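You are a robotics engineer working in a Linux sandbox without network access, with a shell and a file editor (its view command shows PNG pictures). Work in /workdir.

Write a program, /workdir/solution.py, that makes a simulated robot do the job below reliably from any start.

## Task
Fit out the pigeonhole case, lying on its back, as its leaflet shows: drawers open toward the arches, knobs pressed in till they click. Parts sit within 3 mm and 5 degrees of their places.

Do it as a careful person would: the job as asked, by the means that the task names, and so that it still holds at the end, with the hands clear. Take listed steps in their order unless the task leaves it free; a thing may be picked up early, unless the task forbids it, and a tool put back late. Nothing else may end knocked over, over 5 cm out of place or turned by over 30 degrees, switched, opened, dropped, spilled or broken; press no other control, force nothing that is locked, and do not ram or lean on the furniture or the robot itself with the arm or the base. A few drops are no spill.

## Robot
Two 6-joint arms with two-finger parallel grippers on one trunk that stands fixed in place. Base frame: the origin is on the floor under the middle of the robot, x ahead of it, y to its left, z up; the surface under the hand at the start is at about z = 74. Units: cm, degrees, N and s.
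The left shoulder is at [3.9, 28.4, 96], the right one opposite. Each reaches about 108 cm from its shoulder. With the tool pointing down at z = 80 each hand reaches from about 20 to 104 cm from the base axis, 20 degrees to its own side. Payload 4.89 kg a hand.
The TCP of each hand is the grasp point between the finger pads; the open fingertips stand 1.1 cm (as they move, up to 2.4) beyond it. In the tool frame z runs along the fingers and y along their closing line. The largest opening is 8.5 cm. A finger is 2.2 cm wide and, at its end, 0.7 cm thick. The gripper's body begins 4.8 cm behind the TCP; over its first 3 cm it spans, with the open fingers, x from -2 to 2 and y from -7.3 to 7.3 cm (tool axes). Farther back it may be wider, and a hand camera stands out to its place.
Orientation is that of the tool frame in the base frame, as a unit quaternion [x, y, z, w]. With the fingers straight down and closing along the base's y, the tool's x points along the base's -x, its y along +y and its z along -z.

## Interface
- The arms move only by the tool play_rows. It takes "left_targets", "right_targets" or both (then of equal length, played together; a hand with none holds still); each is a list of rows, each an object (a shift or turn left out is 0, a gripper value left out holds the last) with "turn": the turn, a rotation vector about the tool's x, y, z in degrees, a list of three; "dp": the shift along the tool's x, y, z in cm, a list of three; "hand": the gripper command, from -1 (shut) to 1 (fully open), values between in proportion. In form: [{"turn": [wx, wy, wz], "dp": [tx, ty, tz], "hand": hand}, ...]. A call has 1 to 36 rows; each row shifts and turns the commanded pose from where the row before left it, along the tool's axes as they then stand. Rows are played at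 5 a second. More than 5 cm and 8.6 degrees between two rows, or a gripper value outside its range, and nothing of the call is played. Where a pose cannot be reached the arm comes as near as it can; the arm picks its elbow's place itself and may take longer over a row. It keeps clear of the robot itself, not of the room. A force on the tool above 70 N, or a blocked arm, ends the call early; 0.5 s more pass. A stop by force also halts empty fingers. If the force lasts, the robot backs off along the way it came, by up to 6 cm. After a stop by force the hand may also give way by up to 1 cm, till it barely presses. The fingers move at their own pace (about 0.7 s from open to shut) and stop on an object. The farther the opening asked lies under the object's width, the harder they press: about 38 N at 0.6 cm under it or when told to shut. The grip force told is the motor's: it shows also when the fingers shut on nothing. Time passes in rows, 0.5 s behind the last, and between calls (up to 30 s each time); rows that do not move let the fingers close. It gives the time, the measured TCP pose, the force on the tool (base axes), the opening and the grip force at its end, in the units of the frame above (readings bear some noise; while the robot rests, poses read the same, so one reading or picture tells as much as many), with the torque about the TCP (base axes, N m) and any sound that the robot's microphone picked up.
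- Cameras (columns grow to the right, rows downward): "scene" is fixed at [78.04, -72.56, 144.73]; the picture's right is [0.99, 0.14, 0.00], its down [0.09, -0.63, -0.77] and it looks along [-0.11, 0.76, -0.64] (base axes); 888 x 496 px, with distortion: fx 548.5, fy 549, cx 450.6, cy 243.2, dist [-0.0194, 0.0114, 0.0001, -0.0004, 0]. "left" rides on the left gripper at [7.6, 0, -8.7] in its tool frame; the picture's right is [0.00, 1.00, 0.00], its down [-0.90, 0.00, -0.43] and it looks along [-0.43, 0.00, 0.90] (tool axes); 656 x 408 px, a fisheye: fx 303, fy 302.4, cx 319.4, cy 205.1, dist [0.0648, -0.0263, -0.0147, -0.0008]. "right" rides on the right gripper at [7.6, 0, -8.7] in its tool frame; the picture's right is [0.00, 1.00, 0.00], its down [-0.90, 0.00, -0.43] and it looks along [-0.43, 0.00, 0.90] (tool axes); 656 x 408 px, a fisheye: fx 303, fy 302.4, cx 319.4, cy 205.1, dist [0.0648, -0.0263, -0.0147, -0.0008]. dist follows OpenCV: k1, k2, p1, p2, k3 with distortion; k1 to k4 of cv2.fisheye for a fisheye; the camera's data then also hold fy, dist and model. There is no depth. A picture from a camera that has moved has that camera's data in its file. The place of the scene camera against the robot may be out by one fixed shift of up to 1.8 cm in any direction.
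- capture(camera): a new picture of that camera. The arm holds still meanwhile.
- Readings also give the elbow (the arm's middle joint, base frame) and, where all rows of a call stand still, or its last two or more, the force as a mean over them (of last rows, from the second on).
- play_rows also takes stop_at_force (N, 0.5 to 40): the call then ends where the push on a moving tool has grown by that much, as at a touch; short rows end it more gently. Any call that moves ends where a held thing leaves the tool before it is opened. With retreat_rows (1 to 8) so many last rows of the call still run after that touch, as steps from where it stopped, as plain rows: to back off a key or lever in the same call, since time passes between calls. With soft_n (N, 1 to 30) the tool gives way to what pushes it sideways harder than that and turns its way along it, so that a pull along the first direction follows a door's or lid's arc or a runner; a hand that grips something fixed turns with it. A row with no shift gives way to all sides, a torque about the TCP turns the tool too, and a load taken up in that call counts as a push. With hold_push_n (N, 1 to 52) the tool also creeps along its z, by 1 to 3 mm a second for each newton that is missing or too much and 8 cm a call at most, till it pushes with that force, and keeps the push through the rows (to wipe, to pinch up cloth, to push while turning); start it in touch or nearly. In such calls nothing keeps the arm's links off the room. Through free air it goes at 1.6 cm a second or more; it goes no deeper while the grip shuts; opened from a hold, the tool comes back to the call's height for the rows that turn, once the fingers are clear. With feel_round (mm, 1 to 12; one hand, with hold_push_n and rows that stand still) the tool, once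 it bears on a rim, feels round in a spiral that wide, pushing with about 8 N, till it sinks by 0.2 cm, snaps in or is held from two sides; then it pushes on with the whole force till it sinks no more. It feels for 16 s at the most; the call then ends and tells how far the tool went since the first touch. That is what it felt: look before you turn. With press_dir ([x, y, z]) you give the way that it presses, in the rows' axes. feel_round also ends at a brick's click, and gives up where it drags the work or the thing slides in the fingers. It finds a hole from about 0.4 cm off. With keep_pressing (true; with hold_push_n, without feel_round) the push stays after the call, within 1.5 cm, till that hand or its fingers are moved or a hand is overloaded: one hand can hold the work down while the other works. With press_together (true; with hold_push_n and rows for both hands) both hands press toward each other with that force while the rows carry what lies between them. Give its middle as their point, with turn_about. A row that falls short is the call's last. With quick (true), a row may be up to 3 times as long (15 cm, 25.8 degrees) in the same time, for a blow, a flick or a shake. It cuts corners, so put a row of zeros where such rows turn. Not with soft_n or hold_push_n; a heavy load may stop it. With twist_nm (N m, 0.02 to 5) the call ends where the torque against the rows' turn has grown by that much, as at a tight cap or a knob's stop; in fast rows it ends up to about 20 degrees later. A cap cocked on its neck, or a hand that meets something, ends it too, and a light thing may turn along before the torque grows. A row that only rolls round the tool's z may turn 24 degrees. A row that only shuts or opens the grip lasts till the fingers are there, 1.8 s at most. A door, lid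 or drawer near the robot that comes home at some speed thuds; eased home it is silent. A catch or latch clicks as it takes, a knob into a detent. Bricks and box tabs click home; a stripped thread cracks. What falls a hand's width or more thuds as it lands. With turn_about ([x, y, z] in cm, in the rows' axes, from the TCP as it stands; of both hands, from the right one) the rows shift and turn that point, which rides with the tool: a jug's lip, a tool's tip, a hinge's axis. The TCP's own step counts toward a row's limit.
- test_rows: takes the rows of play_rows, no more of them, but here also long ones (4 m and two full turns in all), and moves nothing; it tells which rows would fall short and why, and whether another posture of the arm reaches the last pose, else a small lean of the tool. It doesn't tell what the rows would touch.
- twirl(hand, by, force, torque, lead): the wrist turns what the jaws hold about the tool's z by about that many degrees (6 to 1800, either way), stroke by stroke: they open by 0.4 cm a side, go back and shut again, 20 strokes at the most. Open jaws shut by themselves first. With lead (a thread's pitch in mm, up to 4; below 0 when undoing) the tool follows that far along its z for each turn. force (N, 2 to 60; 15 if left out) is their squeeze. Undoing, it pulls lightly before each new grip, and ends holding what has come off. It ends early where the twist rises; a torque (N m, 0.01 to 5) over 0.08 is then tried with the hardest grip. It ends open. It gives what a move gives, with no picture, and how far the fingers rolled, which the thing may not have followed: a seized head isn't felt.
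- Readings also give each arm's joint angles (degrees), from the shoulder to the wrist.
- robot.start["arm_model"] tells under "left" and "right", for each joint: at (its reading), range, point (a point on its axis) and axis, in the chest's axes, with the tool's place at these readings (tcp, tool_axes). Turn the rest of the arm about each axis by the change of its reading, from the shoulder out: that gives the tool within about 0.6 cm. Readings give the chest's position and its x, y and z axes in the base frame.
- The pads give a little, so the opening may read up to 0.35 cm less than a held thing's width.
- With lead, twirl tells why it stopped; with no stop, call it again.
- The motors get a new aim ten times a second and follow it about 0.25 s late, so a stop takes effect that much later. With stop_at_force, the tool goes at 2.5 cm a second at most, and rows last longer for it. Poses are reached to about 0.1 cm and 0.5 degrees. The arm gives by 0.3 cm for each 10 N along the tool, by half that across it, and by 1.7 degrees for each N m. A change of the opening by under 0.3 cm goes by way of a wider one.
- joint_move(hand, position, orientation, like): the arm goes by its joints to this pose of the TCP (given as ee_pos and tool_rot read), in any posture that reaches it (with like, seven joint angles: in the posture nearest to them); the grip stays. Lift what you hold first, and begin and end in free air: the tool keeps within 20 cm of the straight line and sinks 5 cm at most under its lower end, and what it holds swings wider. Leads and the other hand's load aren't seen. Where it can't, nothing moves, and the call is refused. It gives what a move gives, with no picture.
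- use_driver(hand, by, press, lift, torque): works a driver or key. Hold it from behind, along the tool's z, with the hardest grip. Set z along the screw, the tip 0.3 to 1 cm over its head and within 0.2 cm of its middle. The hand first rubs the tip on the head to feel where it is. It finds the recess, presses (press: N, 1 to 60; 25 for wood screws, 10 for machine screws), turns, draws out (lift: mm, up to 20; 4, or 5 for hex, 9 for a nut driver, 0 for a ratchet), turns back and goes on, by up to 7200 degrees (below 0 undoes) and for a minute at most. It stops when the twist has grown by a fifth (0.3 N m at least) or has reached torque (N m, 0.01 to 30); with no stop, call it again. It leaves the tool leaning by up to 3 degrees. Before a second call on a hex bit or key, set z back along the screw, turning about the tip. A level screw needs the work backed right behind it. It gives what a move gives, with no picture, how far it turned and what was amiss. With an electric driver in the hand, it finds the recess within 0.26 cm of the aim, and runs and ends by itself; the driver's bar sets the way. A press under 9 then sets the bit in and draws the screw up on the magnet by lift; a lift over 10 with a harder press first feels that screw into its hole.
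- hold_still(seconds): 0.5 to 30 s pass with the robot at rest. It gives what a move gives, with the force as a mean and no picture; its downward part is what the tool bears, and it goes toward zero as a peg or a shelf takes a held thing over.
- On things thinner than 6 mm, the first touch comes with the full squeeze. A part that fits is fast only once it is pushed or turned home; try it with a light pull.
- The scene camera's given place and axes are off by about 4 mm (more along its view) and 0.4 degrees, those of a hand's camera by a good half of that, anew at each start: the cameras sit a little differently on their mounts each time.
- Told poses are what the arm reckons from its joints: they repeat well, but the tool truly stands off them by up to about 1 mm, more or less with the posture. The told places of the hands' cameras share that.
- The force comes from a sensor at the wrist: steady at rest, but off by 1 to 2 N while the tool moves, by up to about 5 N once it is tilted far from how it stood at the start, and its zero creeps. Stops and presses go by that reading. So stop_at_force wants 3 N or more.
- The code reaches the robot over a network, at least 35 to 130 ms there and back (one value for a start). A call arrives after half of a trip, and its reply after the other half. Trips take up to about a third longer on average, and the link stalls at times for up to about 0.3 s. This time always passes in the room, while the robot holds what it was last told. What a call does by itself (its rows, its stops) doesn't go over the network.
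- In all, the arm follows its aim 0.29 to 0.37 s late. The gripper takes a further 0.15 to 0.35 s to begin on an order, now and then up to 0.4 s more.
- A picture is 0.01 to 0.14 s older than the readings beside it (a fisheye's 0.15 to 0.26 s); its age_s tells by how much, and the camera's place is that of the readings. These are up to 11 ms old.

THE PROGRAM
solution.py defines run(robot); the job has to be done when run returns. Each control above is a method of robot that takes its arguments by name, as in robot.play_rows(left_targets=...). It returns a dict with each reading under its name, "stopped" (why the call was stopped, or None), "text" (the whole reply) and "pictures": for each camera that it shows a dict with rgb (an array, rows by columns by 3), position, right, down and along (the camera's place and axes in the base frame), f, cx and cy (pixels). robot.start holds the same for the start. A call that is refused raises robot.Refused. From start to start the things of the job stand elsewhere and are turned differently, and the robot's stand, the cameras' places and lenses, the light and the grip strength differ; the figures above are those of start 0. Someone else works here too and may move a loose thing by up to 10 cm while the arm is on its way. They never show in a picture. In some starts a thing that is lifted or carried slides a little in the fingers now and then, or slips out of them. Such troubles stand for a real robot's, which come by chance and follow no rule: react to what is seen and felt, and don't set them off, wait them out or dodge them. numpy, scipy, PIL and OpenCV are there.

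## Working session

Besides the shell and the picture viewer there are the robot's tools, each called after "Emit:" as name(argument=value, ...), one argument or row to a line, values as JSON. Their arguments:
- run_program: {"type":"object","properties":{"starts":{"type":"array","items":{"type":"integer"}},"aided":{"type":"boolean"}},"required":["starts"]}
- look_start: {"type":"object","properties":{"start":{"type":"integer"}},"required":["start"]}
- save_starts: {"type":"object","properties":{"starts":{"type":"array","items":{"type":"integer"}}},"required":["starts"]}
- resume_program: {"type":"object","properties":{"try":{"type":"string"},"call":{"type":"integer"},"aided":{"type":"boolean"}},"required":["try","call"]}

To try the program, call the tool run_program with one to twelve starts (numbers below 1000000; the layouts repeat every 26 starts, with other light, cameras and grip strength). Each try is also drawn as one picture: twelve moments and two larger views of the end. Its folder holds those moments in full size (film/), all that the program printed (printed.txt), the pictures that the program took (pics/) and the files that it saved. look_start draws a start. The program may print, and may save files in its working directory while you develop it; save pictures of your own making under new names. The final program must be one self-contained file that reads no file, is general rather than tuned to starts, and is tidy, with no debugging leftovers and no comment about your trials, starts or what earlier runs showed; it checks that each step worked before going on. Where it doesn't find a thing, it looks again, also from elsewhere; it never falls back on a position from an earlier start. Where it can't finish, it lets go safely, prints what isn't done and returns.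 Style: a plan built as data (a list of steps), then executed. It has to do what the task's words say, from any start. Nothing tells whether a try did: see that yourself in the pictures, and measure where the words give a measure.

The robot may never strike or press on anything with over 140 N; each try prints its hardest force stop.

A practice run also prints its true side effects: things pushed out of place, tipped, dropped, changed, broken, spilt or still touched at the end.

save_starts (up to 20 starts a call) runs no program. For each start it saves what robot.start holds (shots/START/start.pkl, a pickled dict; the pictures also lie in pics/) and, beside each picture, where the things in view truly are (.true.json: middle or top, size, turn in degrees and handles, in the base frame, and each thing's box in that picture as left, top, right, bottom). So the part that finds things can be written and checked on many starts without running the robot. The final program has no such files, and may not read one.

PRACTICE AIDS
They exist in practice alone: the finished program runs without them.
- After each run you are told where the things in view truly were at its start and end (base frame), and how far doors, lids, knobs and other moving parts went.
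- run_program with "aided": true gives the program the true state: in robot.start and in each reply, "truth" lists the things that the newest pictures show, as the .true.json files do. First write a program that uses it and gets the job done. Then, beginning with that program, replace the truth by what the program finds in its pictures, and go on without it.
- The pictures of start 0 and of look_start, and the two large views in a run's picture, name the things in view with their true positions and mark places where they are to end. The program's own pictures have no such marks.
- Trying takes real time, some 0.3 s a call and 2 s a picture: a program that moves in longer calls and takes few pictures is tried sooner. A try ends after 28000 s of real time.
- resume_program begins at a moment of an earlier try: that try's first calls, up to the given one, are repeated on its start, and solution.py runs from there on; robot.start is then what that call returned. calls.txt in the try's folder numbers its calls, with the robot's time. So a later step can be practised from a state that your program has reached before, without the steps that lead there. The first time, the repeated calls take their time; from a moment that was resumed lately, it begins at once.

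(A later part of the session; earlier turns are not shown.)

```bash
cd /workdir; ls; cat dev/base.py; cat dev/ortho.py; cat dev/mont.py
```

```text
dev
layouts.txt
pics
plotlay.py
runs
shots
solution.py
start0
import numpy as np, cv2, pickle, time
from scipy.spatial.transform import Rotation as Rot

def cam_R(c): return np.array([c['right'],c['down'],c['along']],float)
def project(c,P):
    Q=(np.asarray(P,float)-c['position'])@cam_R(c).T
    x,y,z=Q[...,0],Q[...,1],Q[...,2]; k=c['dist']
    if c['model']=='fisheye':
        r=np.hypot(x,y)+1e-12; t=np.arctan2(r,z); t2=t*t
        s=t*(1+t2*(k[0]+t2*(k[1]+t2*(k[2]+t2*k[3]))))/r
        return np.stack([c['f']*x*s+c['cx'],c['fy']*y*s+c['cy']],-1)
    x=x/z;y=y/z;r2=x*x+y*y;s=1+r2*(k[0]+r2*(k[1]+r2*k[4]))
    return np.stack([c['f']*(x*s+2*k[2]*x*y+k[3]*(r2+2*x*x))+c['cx'],c['fy']*(y*s+k[2]*(r2+2*y*y)+2*k[3]*x*y)+c['cy']],-1)
def ray(c,uv):
    uv=np.asarray(uv,float).reshape(-1,1,2)
    K=np.array([[c['f'],0,c['cx']],[0,c['fy'],c['cy']],[0,0,1]])
    d=np.array(c['dist'],float)
    n=(cv2.fisheye.undistortPoints(uv,K,d) if c['model']=='fisheye' else cv2.undistortPoints(uv,K,d)).reshape(-1,2)
    v=np.c_[n,np.ones(len(n))]@cam_R(c)
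    return v/np.linalg.norm(v,axis=1,keepdims=True)
def onz(c,uv,z):
    v=ray(c,uv); p=np.array(c['position'])
    return p+v*((z-p[2])/v[:,2:3])
def down(yaw,pitch=0):
    return (Rot.from_euler('z',yaw,degrees=True)*Rot.from_quat([0,1,0,0])*Rot.from_euler('y',pitch,degrees=True)).as_matrix()
class Arm:
    def __init__(s,robot,hand):
        s.robot=robot;s.hand=hand;s.last=robot.start;s.n=0
    @property
    def p(s): return np.array(s.last[s.hand+'_ee_pos'])
    @property
    def R(s): return Rot.from_quat(s.last[s.hand+'_tool_rot']).as_matrix()
    def rows(s,p,R,step=4.0,turn=8.0,p0=None,R0=None):
        p0=s.p if p0 is None else p0; R0=s.R if R0 is None else R0
        p=np.array(p,float)
        w=Rot.from_matrix(R0.T@R).as_rotvec()
        n=max(1,int(np.ceil(max(np.linalg.norm(p-p0)/step,np.degrees(np.linalg.norm(w))/turn))))
        out=[];Rk=R0
        for i in range(n):
            out.append({'dp':(Rk.T@((p-p0)/n)).tolist(),'turn':np.degrees(w/n).tolist()})
            Rk=Rk@Rot.from_rotvec(w/n).as_matrix()
        return out
    def play(s,rows,**kw):
        for i in range(0,len(rows),36):
            s.last=s.robot.play_rows(**{s.hand+'_targets':rows[i:i+36]},**kw)
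        return s.last
    def go(s,p,R=None,step=4.0,**kw):
        R=s.R if R is None else R
        r=s.play(s.rows(p,R,step),**kw)
        print('go',s.hand,np.round(p,2),'err',np.round(s.p-p,2),'rot',np.round(np.degrees(Rot.from_matrix(R.T@s.R).as_rotvec()),2),r['stopped'],'t',r['time'],list(r['pictures']))
        return r
    def snap(s,name,cam=None):
        cam=cam or s.hand
        r=s.robot.capture(camera=cam)
        c=dict(r['pictures'][cam]); c['tcp']=s.p; c['R']=s.R; c['truth']=r.get('truth')
        pickle.dump(c,open(name+'.pkl','wb'))
        cv2.imwrite(name+'.png',c['rgb'][...,::-1])
        return r
import sys; sys.path.insert(0,'/workdir/dev')
from base import *
def load(f): return pickle.load(open(f,'rb'))
def ortho(c,o,yaw,z,xr,yr,ppc=30,grid=True):
    a=np.radians(yaw);ex=np.array([np.cos(a),np.sin(a),0]);ey=np.array([-np.sin(a),np.cos(a),0])
    xs=np.arange(xr[0],xr[1],1/ppc);ys=np.arange(yr[1],yr[0],-1/ppc)
    P=np.array([o[0],o[1],z])+xs[None,:,None]*ex+ys[:,None,None]*ey
    uv=project(c,P).astype(np.float32)
    im=cv2.remap(c['rgb'],uv[...,0],uv[...,1],cv2.INTER_CUBIC)[...,::-1].copy()
    if grid:
        for x in range(int(np.ceil(xr[0])),int(xr[1])+1):
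            for y in range(int(np.ceil(yr[0])),int(yr[1])+1):
                cv2.circle(im,(int(round((x-xr[0])*ppc)),int(round((yr[1]-y)*ppc))),1,(0,0,255),-1)
            cv2.putText(im,str(x),(int((x-xr[0])*ppc)-5,10),0,.35,(255,255,255))
        for y in range(int(np.ceil(yr[0])),int(yr[1])+1): cv2.putText(im,str(y),(0,int((yr[1]-y)*ppc)+4),0,.35,(255,255,255))
    return im
import sys,cv2,numpy as np
def mont(files,cols=2,s=1.4,out='pics/a.png',crop=None,gamma=0.8):
    ims=[]
    for f in files:
        i=cv2.imread(f) if isinstance(f,str) else f
        if crop: i=i[crop[1]:crop[3],crop[0]:crop[2]]
        i=cv2.resize(i,None,fx=s,fy=s,interpolation=cv2.INTER_CUBIC)
        i=(255*(i/255.)**gamma).astype(np.uint8)
        if isinstance(f,str): cv2.putText(i,f.split('/')[-1],(4,14),0,.5,(0,255,255))
        ims.append(i)
    while len(ims)%cols: ims.append(ims[0]*0)
    cv2.imwrite(out,np.vstack([np.hstack(ims[k:k+cols]) for k in range(0,len(ims),cols)]))
if __name__=='__main__':
    mont(sys.argv[3:],int(sys.argv[1]),float(sys.argv[2]))
```

```bash
cd /workdir; cat dev/m1.py; head -60 layouts.txt; ls shots/0 shots/0/pics; ls runs
```

```text
import sys; sys.path.insert(0,'/workdir/dev')
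from ortho import *
from scipy.optimize import least_squares
np.set_printoptions(precision=3,suppress=True,linewidth=200)
names=[f'{sys.argv[1]}{i}' for i in range(12)]
cs=[load(f'runs/006_start0/{f}.pkl') for f in names]
MP=np.array([7.57,0,-8.6]);MR=np.array([[0,1,0],[-.9029,0,-.4299],[-.4299,0,.9029]])
def cam(c,m,mode,extra=None):
    if mode=='cam': R=cam_R(c);p=np.array(c['position'])
    elif mode=='tcp': R=MR@c['R'].T;p=c['tcp']+c['R']@MP
    elif mode=='mix': R=cam_R(c);Rt=R.T@MR;p=c['tcp']+Rt@MP
    d=dict(c);d['position']=p+R.T@m[:3];R2=Rot.from_rotvec(np.radians(m[3:6])).as_matrix()@R
    if len(m)>6: d['f']=c['f']*(1+m[6]/100);d['fy']=c['fy']*(1+m[6]/100)
    if extra is not None: d['position']=d['position']+extra
    d['right'],d['down'],d['along']=R2
    return d
def pts(q):
    x,y,yaw,z,A,B,a,b=q[:8]
    global O
    P=[];N=[];O=[]
    for s in(-1,1):
        for t in np.linspace(-.95,.95,50):
            P.append([t*17,s*B]);N.append([0,s]);O.append(1)
            if min(abs(t*15.5-g) for g in(-8.2,0,8.2))>1: P.append([t*15.5,s*b-0.2]);N.append([0,-s]);O.append(0)
        for t in np.linspace(-.9,.9,25):
            P.append([s*A,t*8.4]);N.append([s,0]);O.append(1)
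            if -6.5<t*7<4 and abs(t*7+2.9)>.8: P.append([s*a,t*7]);N.append([-s,0]);O.append(0)
    R=Rot.from_euler('z',yaw,degrees=True).as_matrix()
    P=np.c_[P,np.zeros(len(P))]@R.T+[x,y,z];N=np.c_[N,np.zeros(len(P))]@R.T
    return P,N
def measure(c,P,N,rad):
    T=np.cross(N,[0,0,1]);u=project(c,P);t=project(c,P+.01*T)-u;t/=np.linalg.norm(t,axis=1,keepdims=True)
    n=t[:,::-1]*[1,-1];n*=np.sign(((project(c,P+.01*N)-u)*n).sum(1))[:,None]
    s=np.arange(-rad-1,rad+1.01,.25)
    g=cv2.GaussianBlur(c['rgb'][...,0].astype(np.float32),(0,0),.6)
    pr=0
    for k in(-2,-1,0,1,2):
        uv=(u[:,None]+s[None,:,None]*n[:,None]+k*t[:,None]).astype(np.float32)
        pr=pr+cv2.remap(g,uv[...,0],uv[...,1],cv2.INTER_CUBIC)/5
    G=-(pr[:,8:]-pr[:,:-8]);s=s[4:-4];i=G.argmax(1).clip(1,len(s)-2);r=np.arange(len(i))
    off=s[i]+.25*.5*((G[r,i-1]-G[r,i+1])/(G[r,i-1]-2*G[r,i]+G[r,i+1]-1e-9)).clip(-2,2)
    ok=((((c['position']-P)*N).sum(1)<0)==np.array(O,bool))&(G[r,i]>10)&(u[:,0]>30)&(u[:,0]<620)&(u[:,1]>5)&(u[:,1]<238)&(abs(off)<rad-.3)
    return ok,u+off[:,None]*n,n
for mode in['cam','tcp','mix','camf']:
    x=np.array([64.9,12.9,-45,83.3,17,8.4,15.9,7.0,0,0.3*(sys.argv[1]=='l'),0,0,0,0.]+([0] if mode=='camf' else []))
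    mode=mode[:3]
    for rad in(8,6,3,2,2):
        P,N=pts(x);M=[measure(cam(c,x[8:],mode),P,N,rad) for c in cs]
        def res(x,sep=False):
            P,_=pts(x);r=[((project(cam(c,x[8:],mode),P[ok])-u[ok])*n[ok]).sum(1) for c,(ok,u,n) in zip(cs,M)]
            return r if sep else np.concatenate(r+[[(x[3]-83.3)*.01]])
        x=least_squares(res,x,loss='soft_l1',f_scale=.3).x
    r=res(x);print(mode,x,len(r),np.median(abs(r)),np.array([np.median(abs(k)) for k in res(x,True)]))
    if len(x)==14 and mode=='cam': np.save(f'dev/cal0{sys.argv[1]}.npy',x)
    ex=[]
    for c,(ok,u,n) in zip(cs,M):
        P,_=pts(x)
        ex.append(least_squares(lambda e:np.r_[((project(cam(c,x[8:],mode,e),P[ok])-u[ok])*n[ok]).sum(1),e],np.zeros(3),loss='soft_l1',f_scale=.3).x)
    print(np.array(ex).T*10)
start 0 L [61.38, 19.82, 104.76] [0.001, 1.0, 0.0, 0.001] R [59.84, -20.22, 111.81] [0.0, 1.0, 0.0, 0.0] chest [0.0, 0.0, 96.0] names []
     pigeonhole (65,13,-45) {74.3}
     grooved di (42,37,-45) (45,34,-45) (49,30,-45) {74.4}
     shelf slat (80,-9,-45) (83,-6,-45) (86,-3,-45) (89,-0,-45) {74.4}
     stamp draw (29,25,-107) (40,10,38) (34,18,-55) (49,1,127) {74.0}
     arched val (47,14,128) (62,-16,-10) (59,-4,-30) (74,-9,137) {74.0}
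start 1 L [63.27, 22.98, 102.99] [0.0, 1.0, 0.0, -0.001] R [64.8, -37.36, 108.82] [0.0, 1.0, 0.0, 0.0] chest [-0.01, 0.0, 96.0] names []
     pigeonhole (72,6,-45) {74.3}
     grooved di (49,30,-45) (52,26,-45) (56,23,-45) {74.4}
     shelf slat (87,-16,-45) (90,-13,-45) (93,-10,-45) (96,-7,-45) {74.4}
     stamp draw (34,12,-36) (43,15,167) (45,4,137) (79,20,-28) {74.0}
     arched val (61,-15,-9) (57,-1,99) (65,-9,-42) (75,-15,-24) {74.0}
start 2 L [60.49, 43.98, 102.72] [0.0, 1.0, 0.0, 0.0] R [60.13, -13.38, 109.84] [0.0, 1.0, 0.0, 0.0] chest [-0.01, -0.0, 96.0] names []
     pigeonhole (68,24,-45) {74.3}
     grooved di (46,48,-45) (49,44,-45) (52,41,-45) {74.4}
     shelf slat (83,1,-45) (86,4,-45) (89,7,-45) (93,10,-45) {74.4}
     stamp draw (37,36,73) (35,27,-37) (44,29,122) (47,17,7) {74.0}
     arched val (58,4,-4) (69,-5,-46) (64,8,-37) (73,0,-42) {74.0}
start 3 L [62.6, 17.83, 105.94] [0.0, 1.0, 0.0, 0.001] R [65.04, -33.0, 109.34] [0.0, 1.0, 0.0, 0.0] chest [-0.01, 0.01, 96.01] names []
     pigeonhole (68,10,-54) {74.3}
     grooved di (42,30,-45) (45,26,-45) (49,23,-45) {74.4}
     shelf slat (80,-16,-45) (83,-13,-45) (86,-10,-45) (89,-7,-45) {74.4}
     stamp draw (29,18,-94) (36,11,-123) (46,1,33) (51,-10,-13) {74.0}
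     arched val (55,-3,132) (64,-23,-126) (61,-10,-46) (70,-19,-54) {74.0}
start 4 L [56.21, 29.18, 105.58] [0.0, 1.0, 0.0, 0.001] R [50.25, -24.78, 111.69] [0.0, 1.0, 0.0, 0.0] chest [-0.0, -0.0, 96.01] names []
     pigeonhole (75,12,154) {74.3}
     grooved di (49,30,-45) (52,26,-45) (56,23,-45) {74.4}
     shelf slat (87,-16,-45) (90,-13,-45) (93,-10,-45) (96,-7,-45) {74.4}
     stamp draw (38,10,-53) (39,18,140) (54,-8,110) (59,-1,6) {74.0}
     arched val (64,-14,-17) (71,-22,-28) (48,7,42) (76,-17,-28) {74.0}
start 5 L [52.63, 19.37, 107.57] [-0.001, 1.0, 0.0, 0.0] R [63.3, -21.51, 109.59] [0.0, 1.0, 0.0, 0.0] chest [0.0, -0.0, 96.01] names []
     pigeonhole (64,6,-46) {74.3}
     grooved di (42,30,-45) (45,26,-45) (49,23,-45) {74.4}
     shelf slat (80,-16,-45) (83,-13,-45) (86,-10,-45) (89,-7,-45) {74.4}
     stamp draw (45,-2,128) (28,18,87) (38,9,-145) (54,-9,-49) {74.0}
     arched val (77,13,-55) (94,0,150) (69,24,106) (66,-15,-36) {74.0}
start 6 L [55.97, -3.35, 102.88] [0.0, 1.0, 0.0, 0.0] R [35.06, -89.28, 106.4] [0.0, 1.0, 0.001, 0.0] chest [0.01, -0.01, 96.0] names []
     pigeonhole (60,-52,-90) {74.3}
     grooved di (61,-18,-90) (61,-23,-90) (61,-28,-90) {74.4}
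     shelf slat (55,-78,-90) (59,-78,-90) (64,-78,-90) (68,-78,-90) {74.4}
     stamp draw (43,-33,44) (41,-20,-147) (77,-34,99) (44,-43,165) {74.0}
     arched val (43,-63,-27) (44,-75,17) (42,-53,4) (53,-91,139) {74.0}
start 7 L [47.3, -4.2, 110.75] [0.0, 1.0, 0.0, 0.001] R [40.41, -45.4, 111.34] [0.0, 1.0, 0.0, 0.0] chest [-0.01, 0.01, 96.0] names []
     pigeonhole (50,-37,-90) {74.3}
     grooved di (51,-4,-90) (51,-8,-90) (51,-13,-90) {74.4}
     shelf slat (45,-63,-90) (49,-63,-90) (54,-63,-90) (58,-63,-90) {74.4}
     stamp draw (31,-4,-108) (62,-22,96) (30,-24,-44) (36,-33,-88) {74.0}
     arched val (30,-42,103) (29,-56,-74) (37,-44,-88) (39,-58,13) {74.0}
start 8 L [53.3, 30.33, 110.4] [0.0, 1.0, 0.0, 0.0] R [59.37, -16.11, 109.87] [0.0, 1.0, -0.001, 0.0] chest [-0.0, 0.01, 95.98] names []
     pigeonhole (69,21,125) {74.3}
     grooved di (46,40,-45) (49,37,-45) (52,34,-45) {74.4}
     shelf slat (83,-6,-45) (86,-3,-45) (89,0,-45) (93,4,-45) {74.4}
     stamp draw (33,24,97) (41,17,40) (52,12,-104) (63,1,141) {74.0}
     arched val (49,4,144) (58,6,-140) (63,-8,140) (70,-6,-43) {74.0}
start 9 L [64.34, 34.5, 102.91] [0.0, 1.0, 0.0, 0.0] R [66.44, -21.65, 101.13] [0.0, 1.0, 0.0, 0.0] chest [-0.02, 0.02, 95.99] names []
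     pigeonhole (68,16,-45) {74.3}
     grooved di (46,40,-45) (49,37,-45) (52,34,-45) {74.4}
     shelf slat (83,-6,-45) (86,-3,-45) (89,0,-45) (93,4,-45) {74.4}
     stamp draw (29,26,-104) (46,15,-40) (51,2,-58) (54,11,-42) {74.0}
     arched val (40,23,2) (70,-12,-33) (64,-1,-72) (107,-11,129) {74.0}
shots/0:
pics
start.pkl

shots/0/pics:
000_left.json
000_left.png
000_left.true.json
000_right.json
000_right.png
000_right.true.json
000_scene.json
000_scene.png
000_scene.true.json
003_start4
004_start0
005_start0
006_start0
007_start0
008_start0
009_start0
```

View /workdir/start0/pics/000_scene.png

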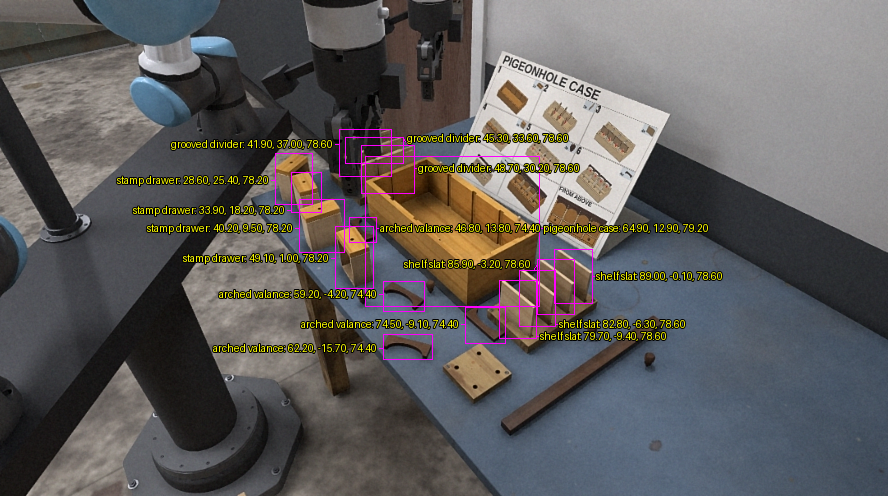

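```bash
cd /workdir; ls runs/004_start0 runs/005_start0 runs/007_start0 | tr '\n' ' '; python3 dev/mont.py 2 1.3 runs/004_start0/leaflet.png runs/004_start0/case0.png runs/004_start0/div.png runs/004_start0/drawer.png runs/004_start0/slat.png runs/004_start0/knob.png; cat shots/0/pics/000_scene.true.json | head -c 1200
```

```text
runs/004_start0: calls.txt case0.pkl case0.png case1.pkl case1.png case2.pkl case2.png case3.pkl case3.png case4.pkl case4.png div.pkl div.png div2.pkl div2.png drawer.pkl drawer.png film film.png knob.pkl knob.png leaf1.pkl leaf1.png leaf2.pkl leaf2.png leaf3.pkl leaf3.png leaf4.pkl leaf4.png leaf5.pkl leaf5.png leaf6.pkl leaf6.png leaf7.pkl leaf7.png leaf8.pkl leaf8.png leaf9.pkl leaf9.png pics printed.txt rail.pkl rail.png slat.pkl slat.png solution.py val.pkl val.png  runs/005_start0: c0.pkl c0.png c1.pkl c1.png c10.pkl c10.png c11.pkl c11.png c12.pkl c12.png c13.pkl c13.png c14.pkl c14.png c2.pkl c2.png c3.pkl c3.png c4.pkl c4.png c5.pkl c5.png c6.pkl c6.png c7.pkl c7.png c8.pkl c8.png c9.pkl c9.png calls.txt d0.pkl d0.png d1.pkl d1.png d2.pkl d2.png d3.pkl d3.png film film.png k0.pkl k0.png pics printed.txt r0.pkl r0.png r1.pkl r1.png r2.pkl r2.png r3.pkl r3.png solution.py v0.pkl v0.png w0.pkl w0.png  runs/007_start0: calls.txt film film.png knob_0.pkl knob_0.png knob_in.pkl knob_in.png knob_pre.pkl knob_pre.png knob_up.pkl knob_up.png pics printed.txt rail_0.pkl rail_0.png rail_1.pkl rail_1.png rail_2.pkl rail_2.png rail_in.pkl rail_in.png rail_pre.pkl rail_pre.png rail_up.pkl rail_up.png slat_0.pkl slat_0.png slat_1.pkl slat_1.png slat_in.pkl slat_in.png slat_pre.pkl slat_pre.png slat_up.pkl slat_up.png solution.py val_0.pkl val_0.png val_1.pkl val_1.png val_in.pkl val_in.png val_pre.pkl val_pre.png val_up.pkl val_up.png {"time_s": 0.0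, "things": [{"name": "pigeonhole case", "centre": [64.9, 12.9, 79.2], "size": [34.0, 16.8, 9.8], "yaw": -45.0, "tilt": 0, "foot_top_z": [74.3, 84.1], "box": [365, 156, 539, 306]}, {"name": "grooved divider", "centre": [41.9, 37.0, 78.6], "size": [1.0, 14.6, 8.5], "yaw": -45.0, "tilt": 0, "foot_top_z": [74.4, 82.9], "box": [339, 129, 391, 176]}, {"name": "grooved divider", "centre": [45.3, 33.6, 78.6], "size": [1.0, 14.6, 8.5], "yaw": -45.0, "tilt": 0, "foot_top_z": [74.4, 82.9], "box": [345, 137, 403, 163]}, {"name": "grooved divider", "centre": [48.7, 30.2, 78.6], "size": [1.0, 14.6, 8.5], "yaw": -45.0, "tilt": 0, "foot_top_z": [74.4, 82.9], "box": [361, 145, 414, 193]}, {"name": "shelf slat", "centre": [79.7, -9.4, 78.6], "size": [7.7, 0.6, 8.5], "yaw": -45.0, "tilt": 0, "foot_top_z": [74.4, 82.9], "box": [499, 280, 536, 338]}, {"name": "stamp drawer", "centre": [28.6, 25.4, 78.2], "size": [7.0, 3.8, 8.5], "yaw": -107.0, "tilt": 0, "foot_top_z": [74.0, 82.5], "box": [275, 153, 312, 204]}, {"name": "arched valance", "centre": [46.8, 13.8, 74.4], "size": [7.7, 2.6, 0.9], "yaw": 128.0, "tilt": 0, "foot_top_z": [74.0, 74.9], "box": [349, 217, 376, 242]}, {"name": "shel[ WARN:0@0.019] global loadsave.cpp:275 findDecoder imread_('runs/004_start0/leaflet.png'): can't open/read file: check file path/integrity
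Traceback (most recent call last):
  File "/workdir/dev/mont.py", line 14, in <module>
    mont(sys.argv[3:],int(sys.argv[1]),float(sys.argv[2]))
    ~~~~^^^^^^^^^^^^^^^^^^^^^^^^^^^^^^^^^^^^^^^^^^^^^^^^^^
  File "/workdir/dev/mont.py", line 7, in mont
    i=cv2.resize(i,None,fx=s,fy=s,interpolation=cv2.INTER_CUBIC)
cv2.error: OpenCV(4.12.0) /io/opencv/modules/imgproc/src/resize.cpp:4208: error: (-215:Assertion failed) !ssize.empty() in function 'resize'
```

View /workdir/pics/a.png

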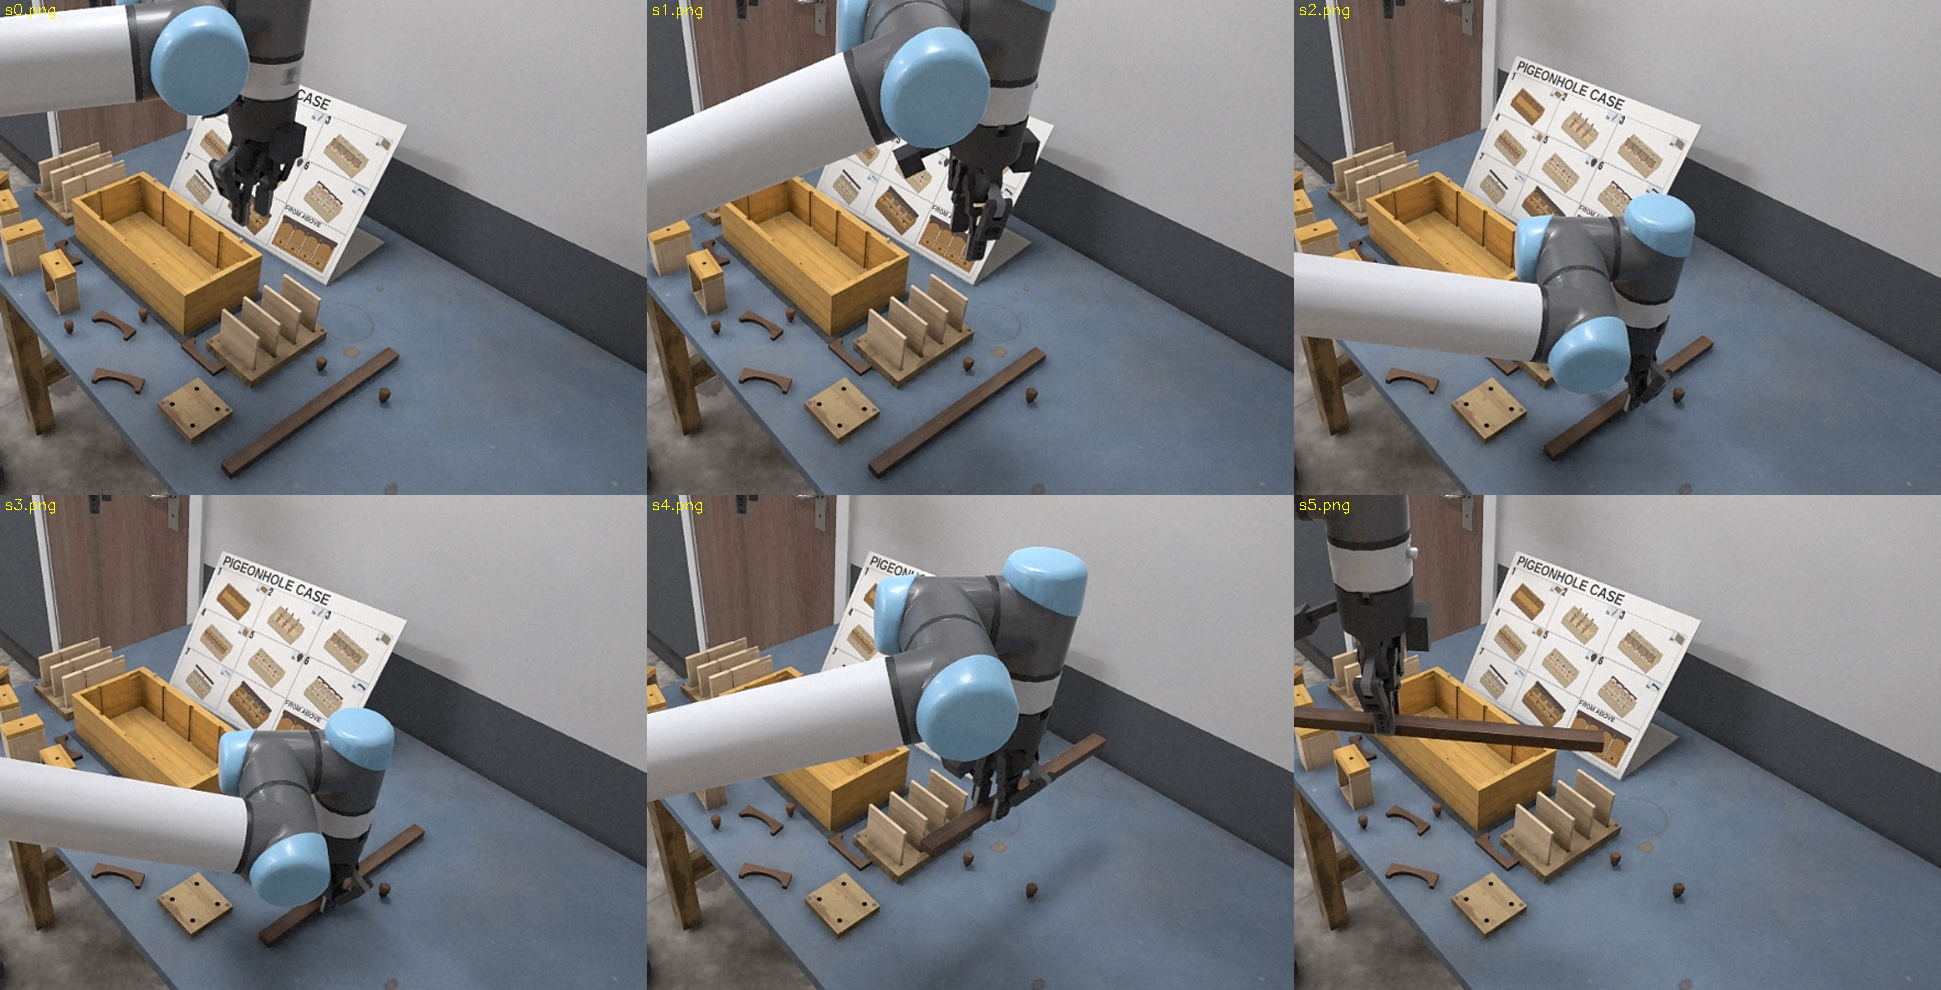

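```bash
cd /workdir; python3 dev/mont.py 3 1.0 runs/004_start0/leaf5.png runs/004_start0/case0.png runs/004_start0/div.png runs/004_start0/drawer.png runs/004_start0/slat.png runs/004_start0/knob.png runs/007_start0/{knob_in,val_in,slat_in,knob_pre,val_pre,rail_in}.png; sed -n 60,200p layouts.txt | grep -E "start|pigeon" | cut -c1-140 | sed 's/\[[-0-9., ]*\] R/R/' | head -40
```

```text
start 10 L [38.06, -7.41, 108.91] R [42.3, -47.96, 106.37] [0.0, 1.0, 0.0, 0.0] chest [-0.0, 0.01, 96.01] names []
     pigeonhole (50,-32,-90) {74.3}
start 11 L [53.73, 15.92, 105.99] R [65.35, -34.21, 111.32] [0.001, 1.0, 0.0, 0.0] chest [0.02, -0.01, 96.0] names []
     pigeonhole (73,10,-58) {74.3}
start 12 L [52.45, 19.8, 101.78] R [65.11, -30.34, 104.05] [0.0, 1.0, 0.0, 0.001] chest [0.01, 0.01, 95.99] names []
     pigeonhole (68,9,-45) {74.3}
start 13 L [55.5, -8.11, 103.61] R [45.39, -53.3, 110.25] [0.0, 1.0, 0.0, 0.001] chest [-0.0, -0.01, 96.0] names []
     pigeonhole (55,-32,-90) {74.3}
start 14 L [52.79, 18.86, 109.82] R [67.21, -42.04, 101.53] [0.0, 1.0, 0.0, 0.0] chest [0.01, 0.01, 96.0] names []
     pigeonhole (72,6,-45) {74.3}
start 15 L [52.43, 19.72, 109.66] R [59.1, -36.01, 103.96] [0.0, 1.0, 0.0, 0.0] chest [0.0, -0.01, 96.0] names []
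     pigeonhole (68,2,-45) {74.3}
start 16 L [63.2, 37.45, 101.59] R [54.39, -25.11, 107.96] [0.0, 1.0, 0.0, 0.0] chest [-0.01, 0.0, 96.0] names []
     pigeonhole (70,22,119) {74.3}
start 17 L [61.46, 30.34, 106.93] R [67.29, -26.5, 101.4] [0.0, 1.0, 0.0, 0.0] chest [0.0, -0.0, 96.0] names []
     pigeonhole (68,15,-68) {74.3}
start 18 L [60.53, 9.79, 106.56] R [47.36, -39.65, 111.07] [0.001, 1.0, 0.0, 0.001] chest [-0.0, 0.01, 96.01] 
     pigeonhole (70,3,149) {74.3}
start 19 L [55.28, 9.24, 101.54] R [46.28, -31.64, 111.97] [0.0, 1.0, 0.0, 0.001] chest [0.02, 0.0, 96.0] names []
     pigeonhole (68,-5,-47) {74.3}
start 20 L [57.6, 34.26, 105.33] R [53.69, -16.08, 111.03] [0.0, 1.0, 0.0, 0.0] chest [-0.0, 0.01, 96.0] names 
     pigeonhole (74,18,144) {74.3}
start 21 L [56.29, 28.64, 111.73] R [52.93, -18.64, 102.73] [0.001, 1.0, 0.001, 0.0] chest [0.0, 0.0, 95.99] names []
     pigeonhole (70,20,-57) {74.3}
start 22 L [62.04, 24.1, 104.92] R [54.1, -34.31, 103.9] [0.0, 1.0, 0.0, 0.0] chest [-0.01, 0.03, 96.01] names []
     pigeonhole (73,9,-55) {74.3}
start 23 L [64.98, 22.53, 104.11] R [52.97, -18.35, 111.54] [0.0, 1.0, -0.001, 0.0] chest [-0.02, 0.02, 96.01] names []
     pigeonhole (68,9,-45) {74.3}
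start 24 L [55.2, 9.72, 105.7] R [58.41, -36.04, 111.93] [-0.001, 1.0, 0.0, 0.0] chest [-0.0, 0.01, 95.99] names []
     pigeonhole (73,0,140) {74.3}
start 25 L [56.01, -2.18, 104.0] R [47.73, -49.7, 107.55] [0.0, 1.0, 0.0, 0.0] chest [-0.0, 0.01, 96.0] names []
     pigeonhole (50,-38,-90) {74.3}
```

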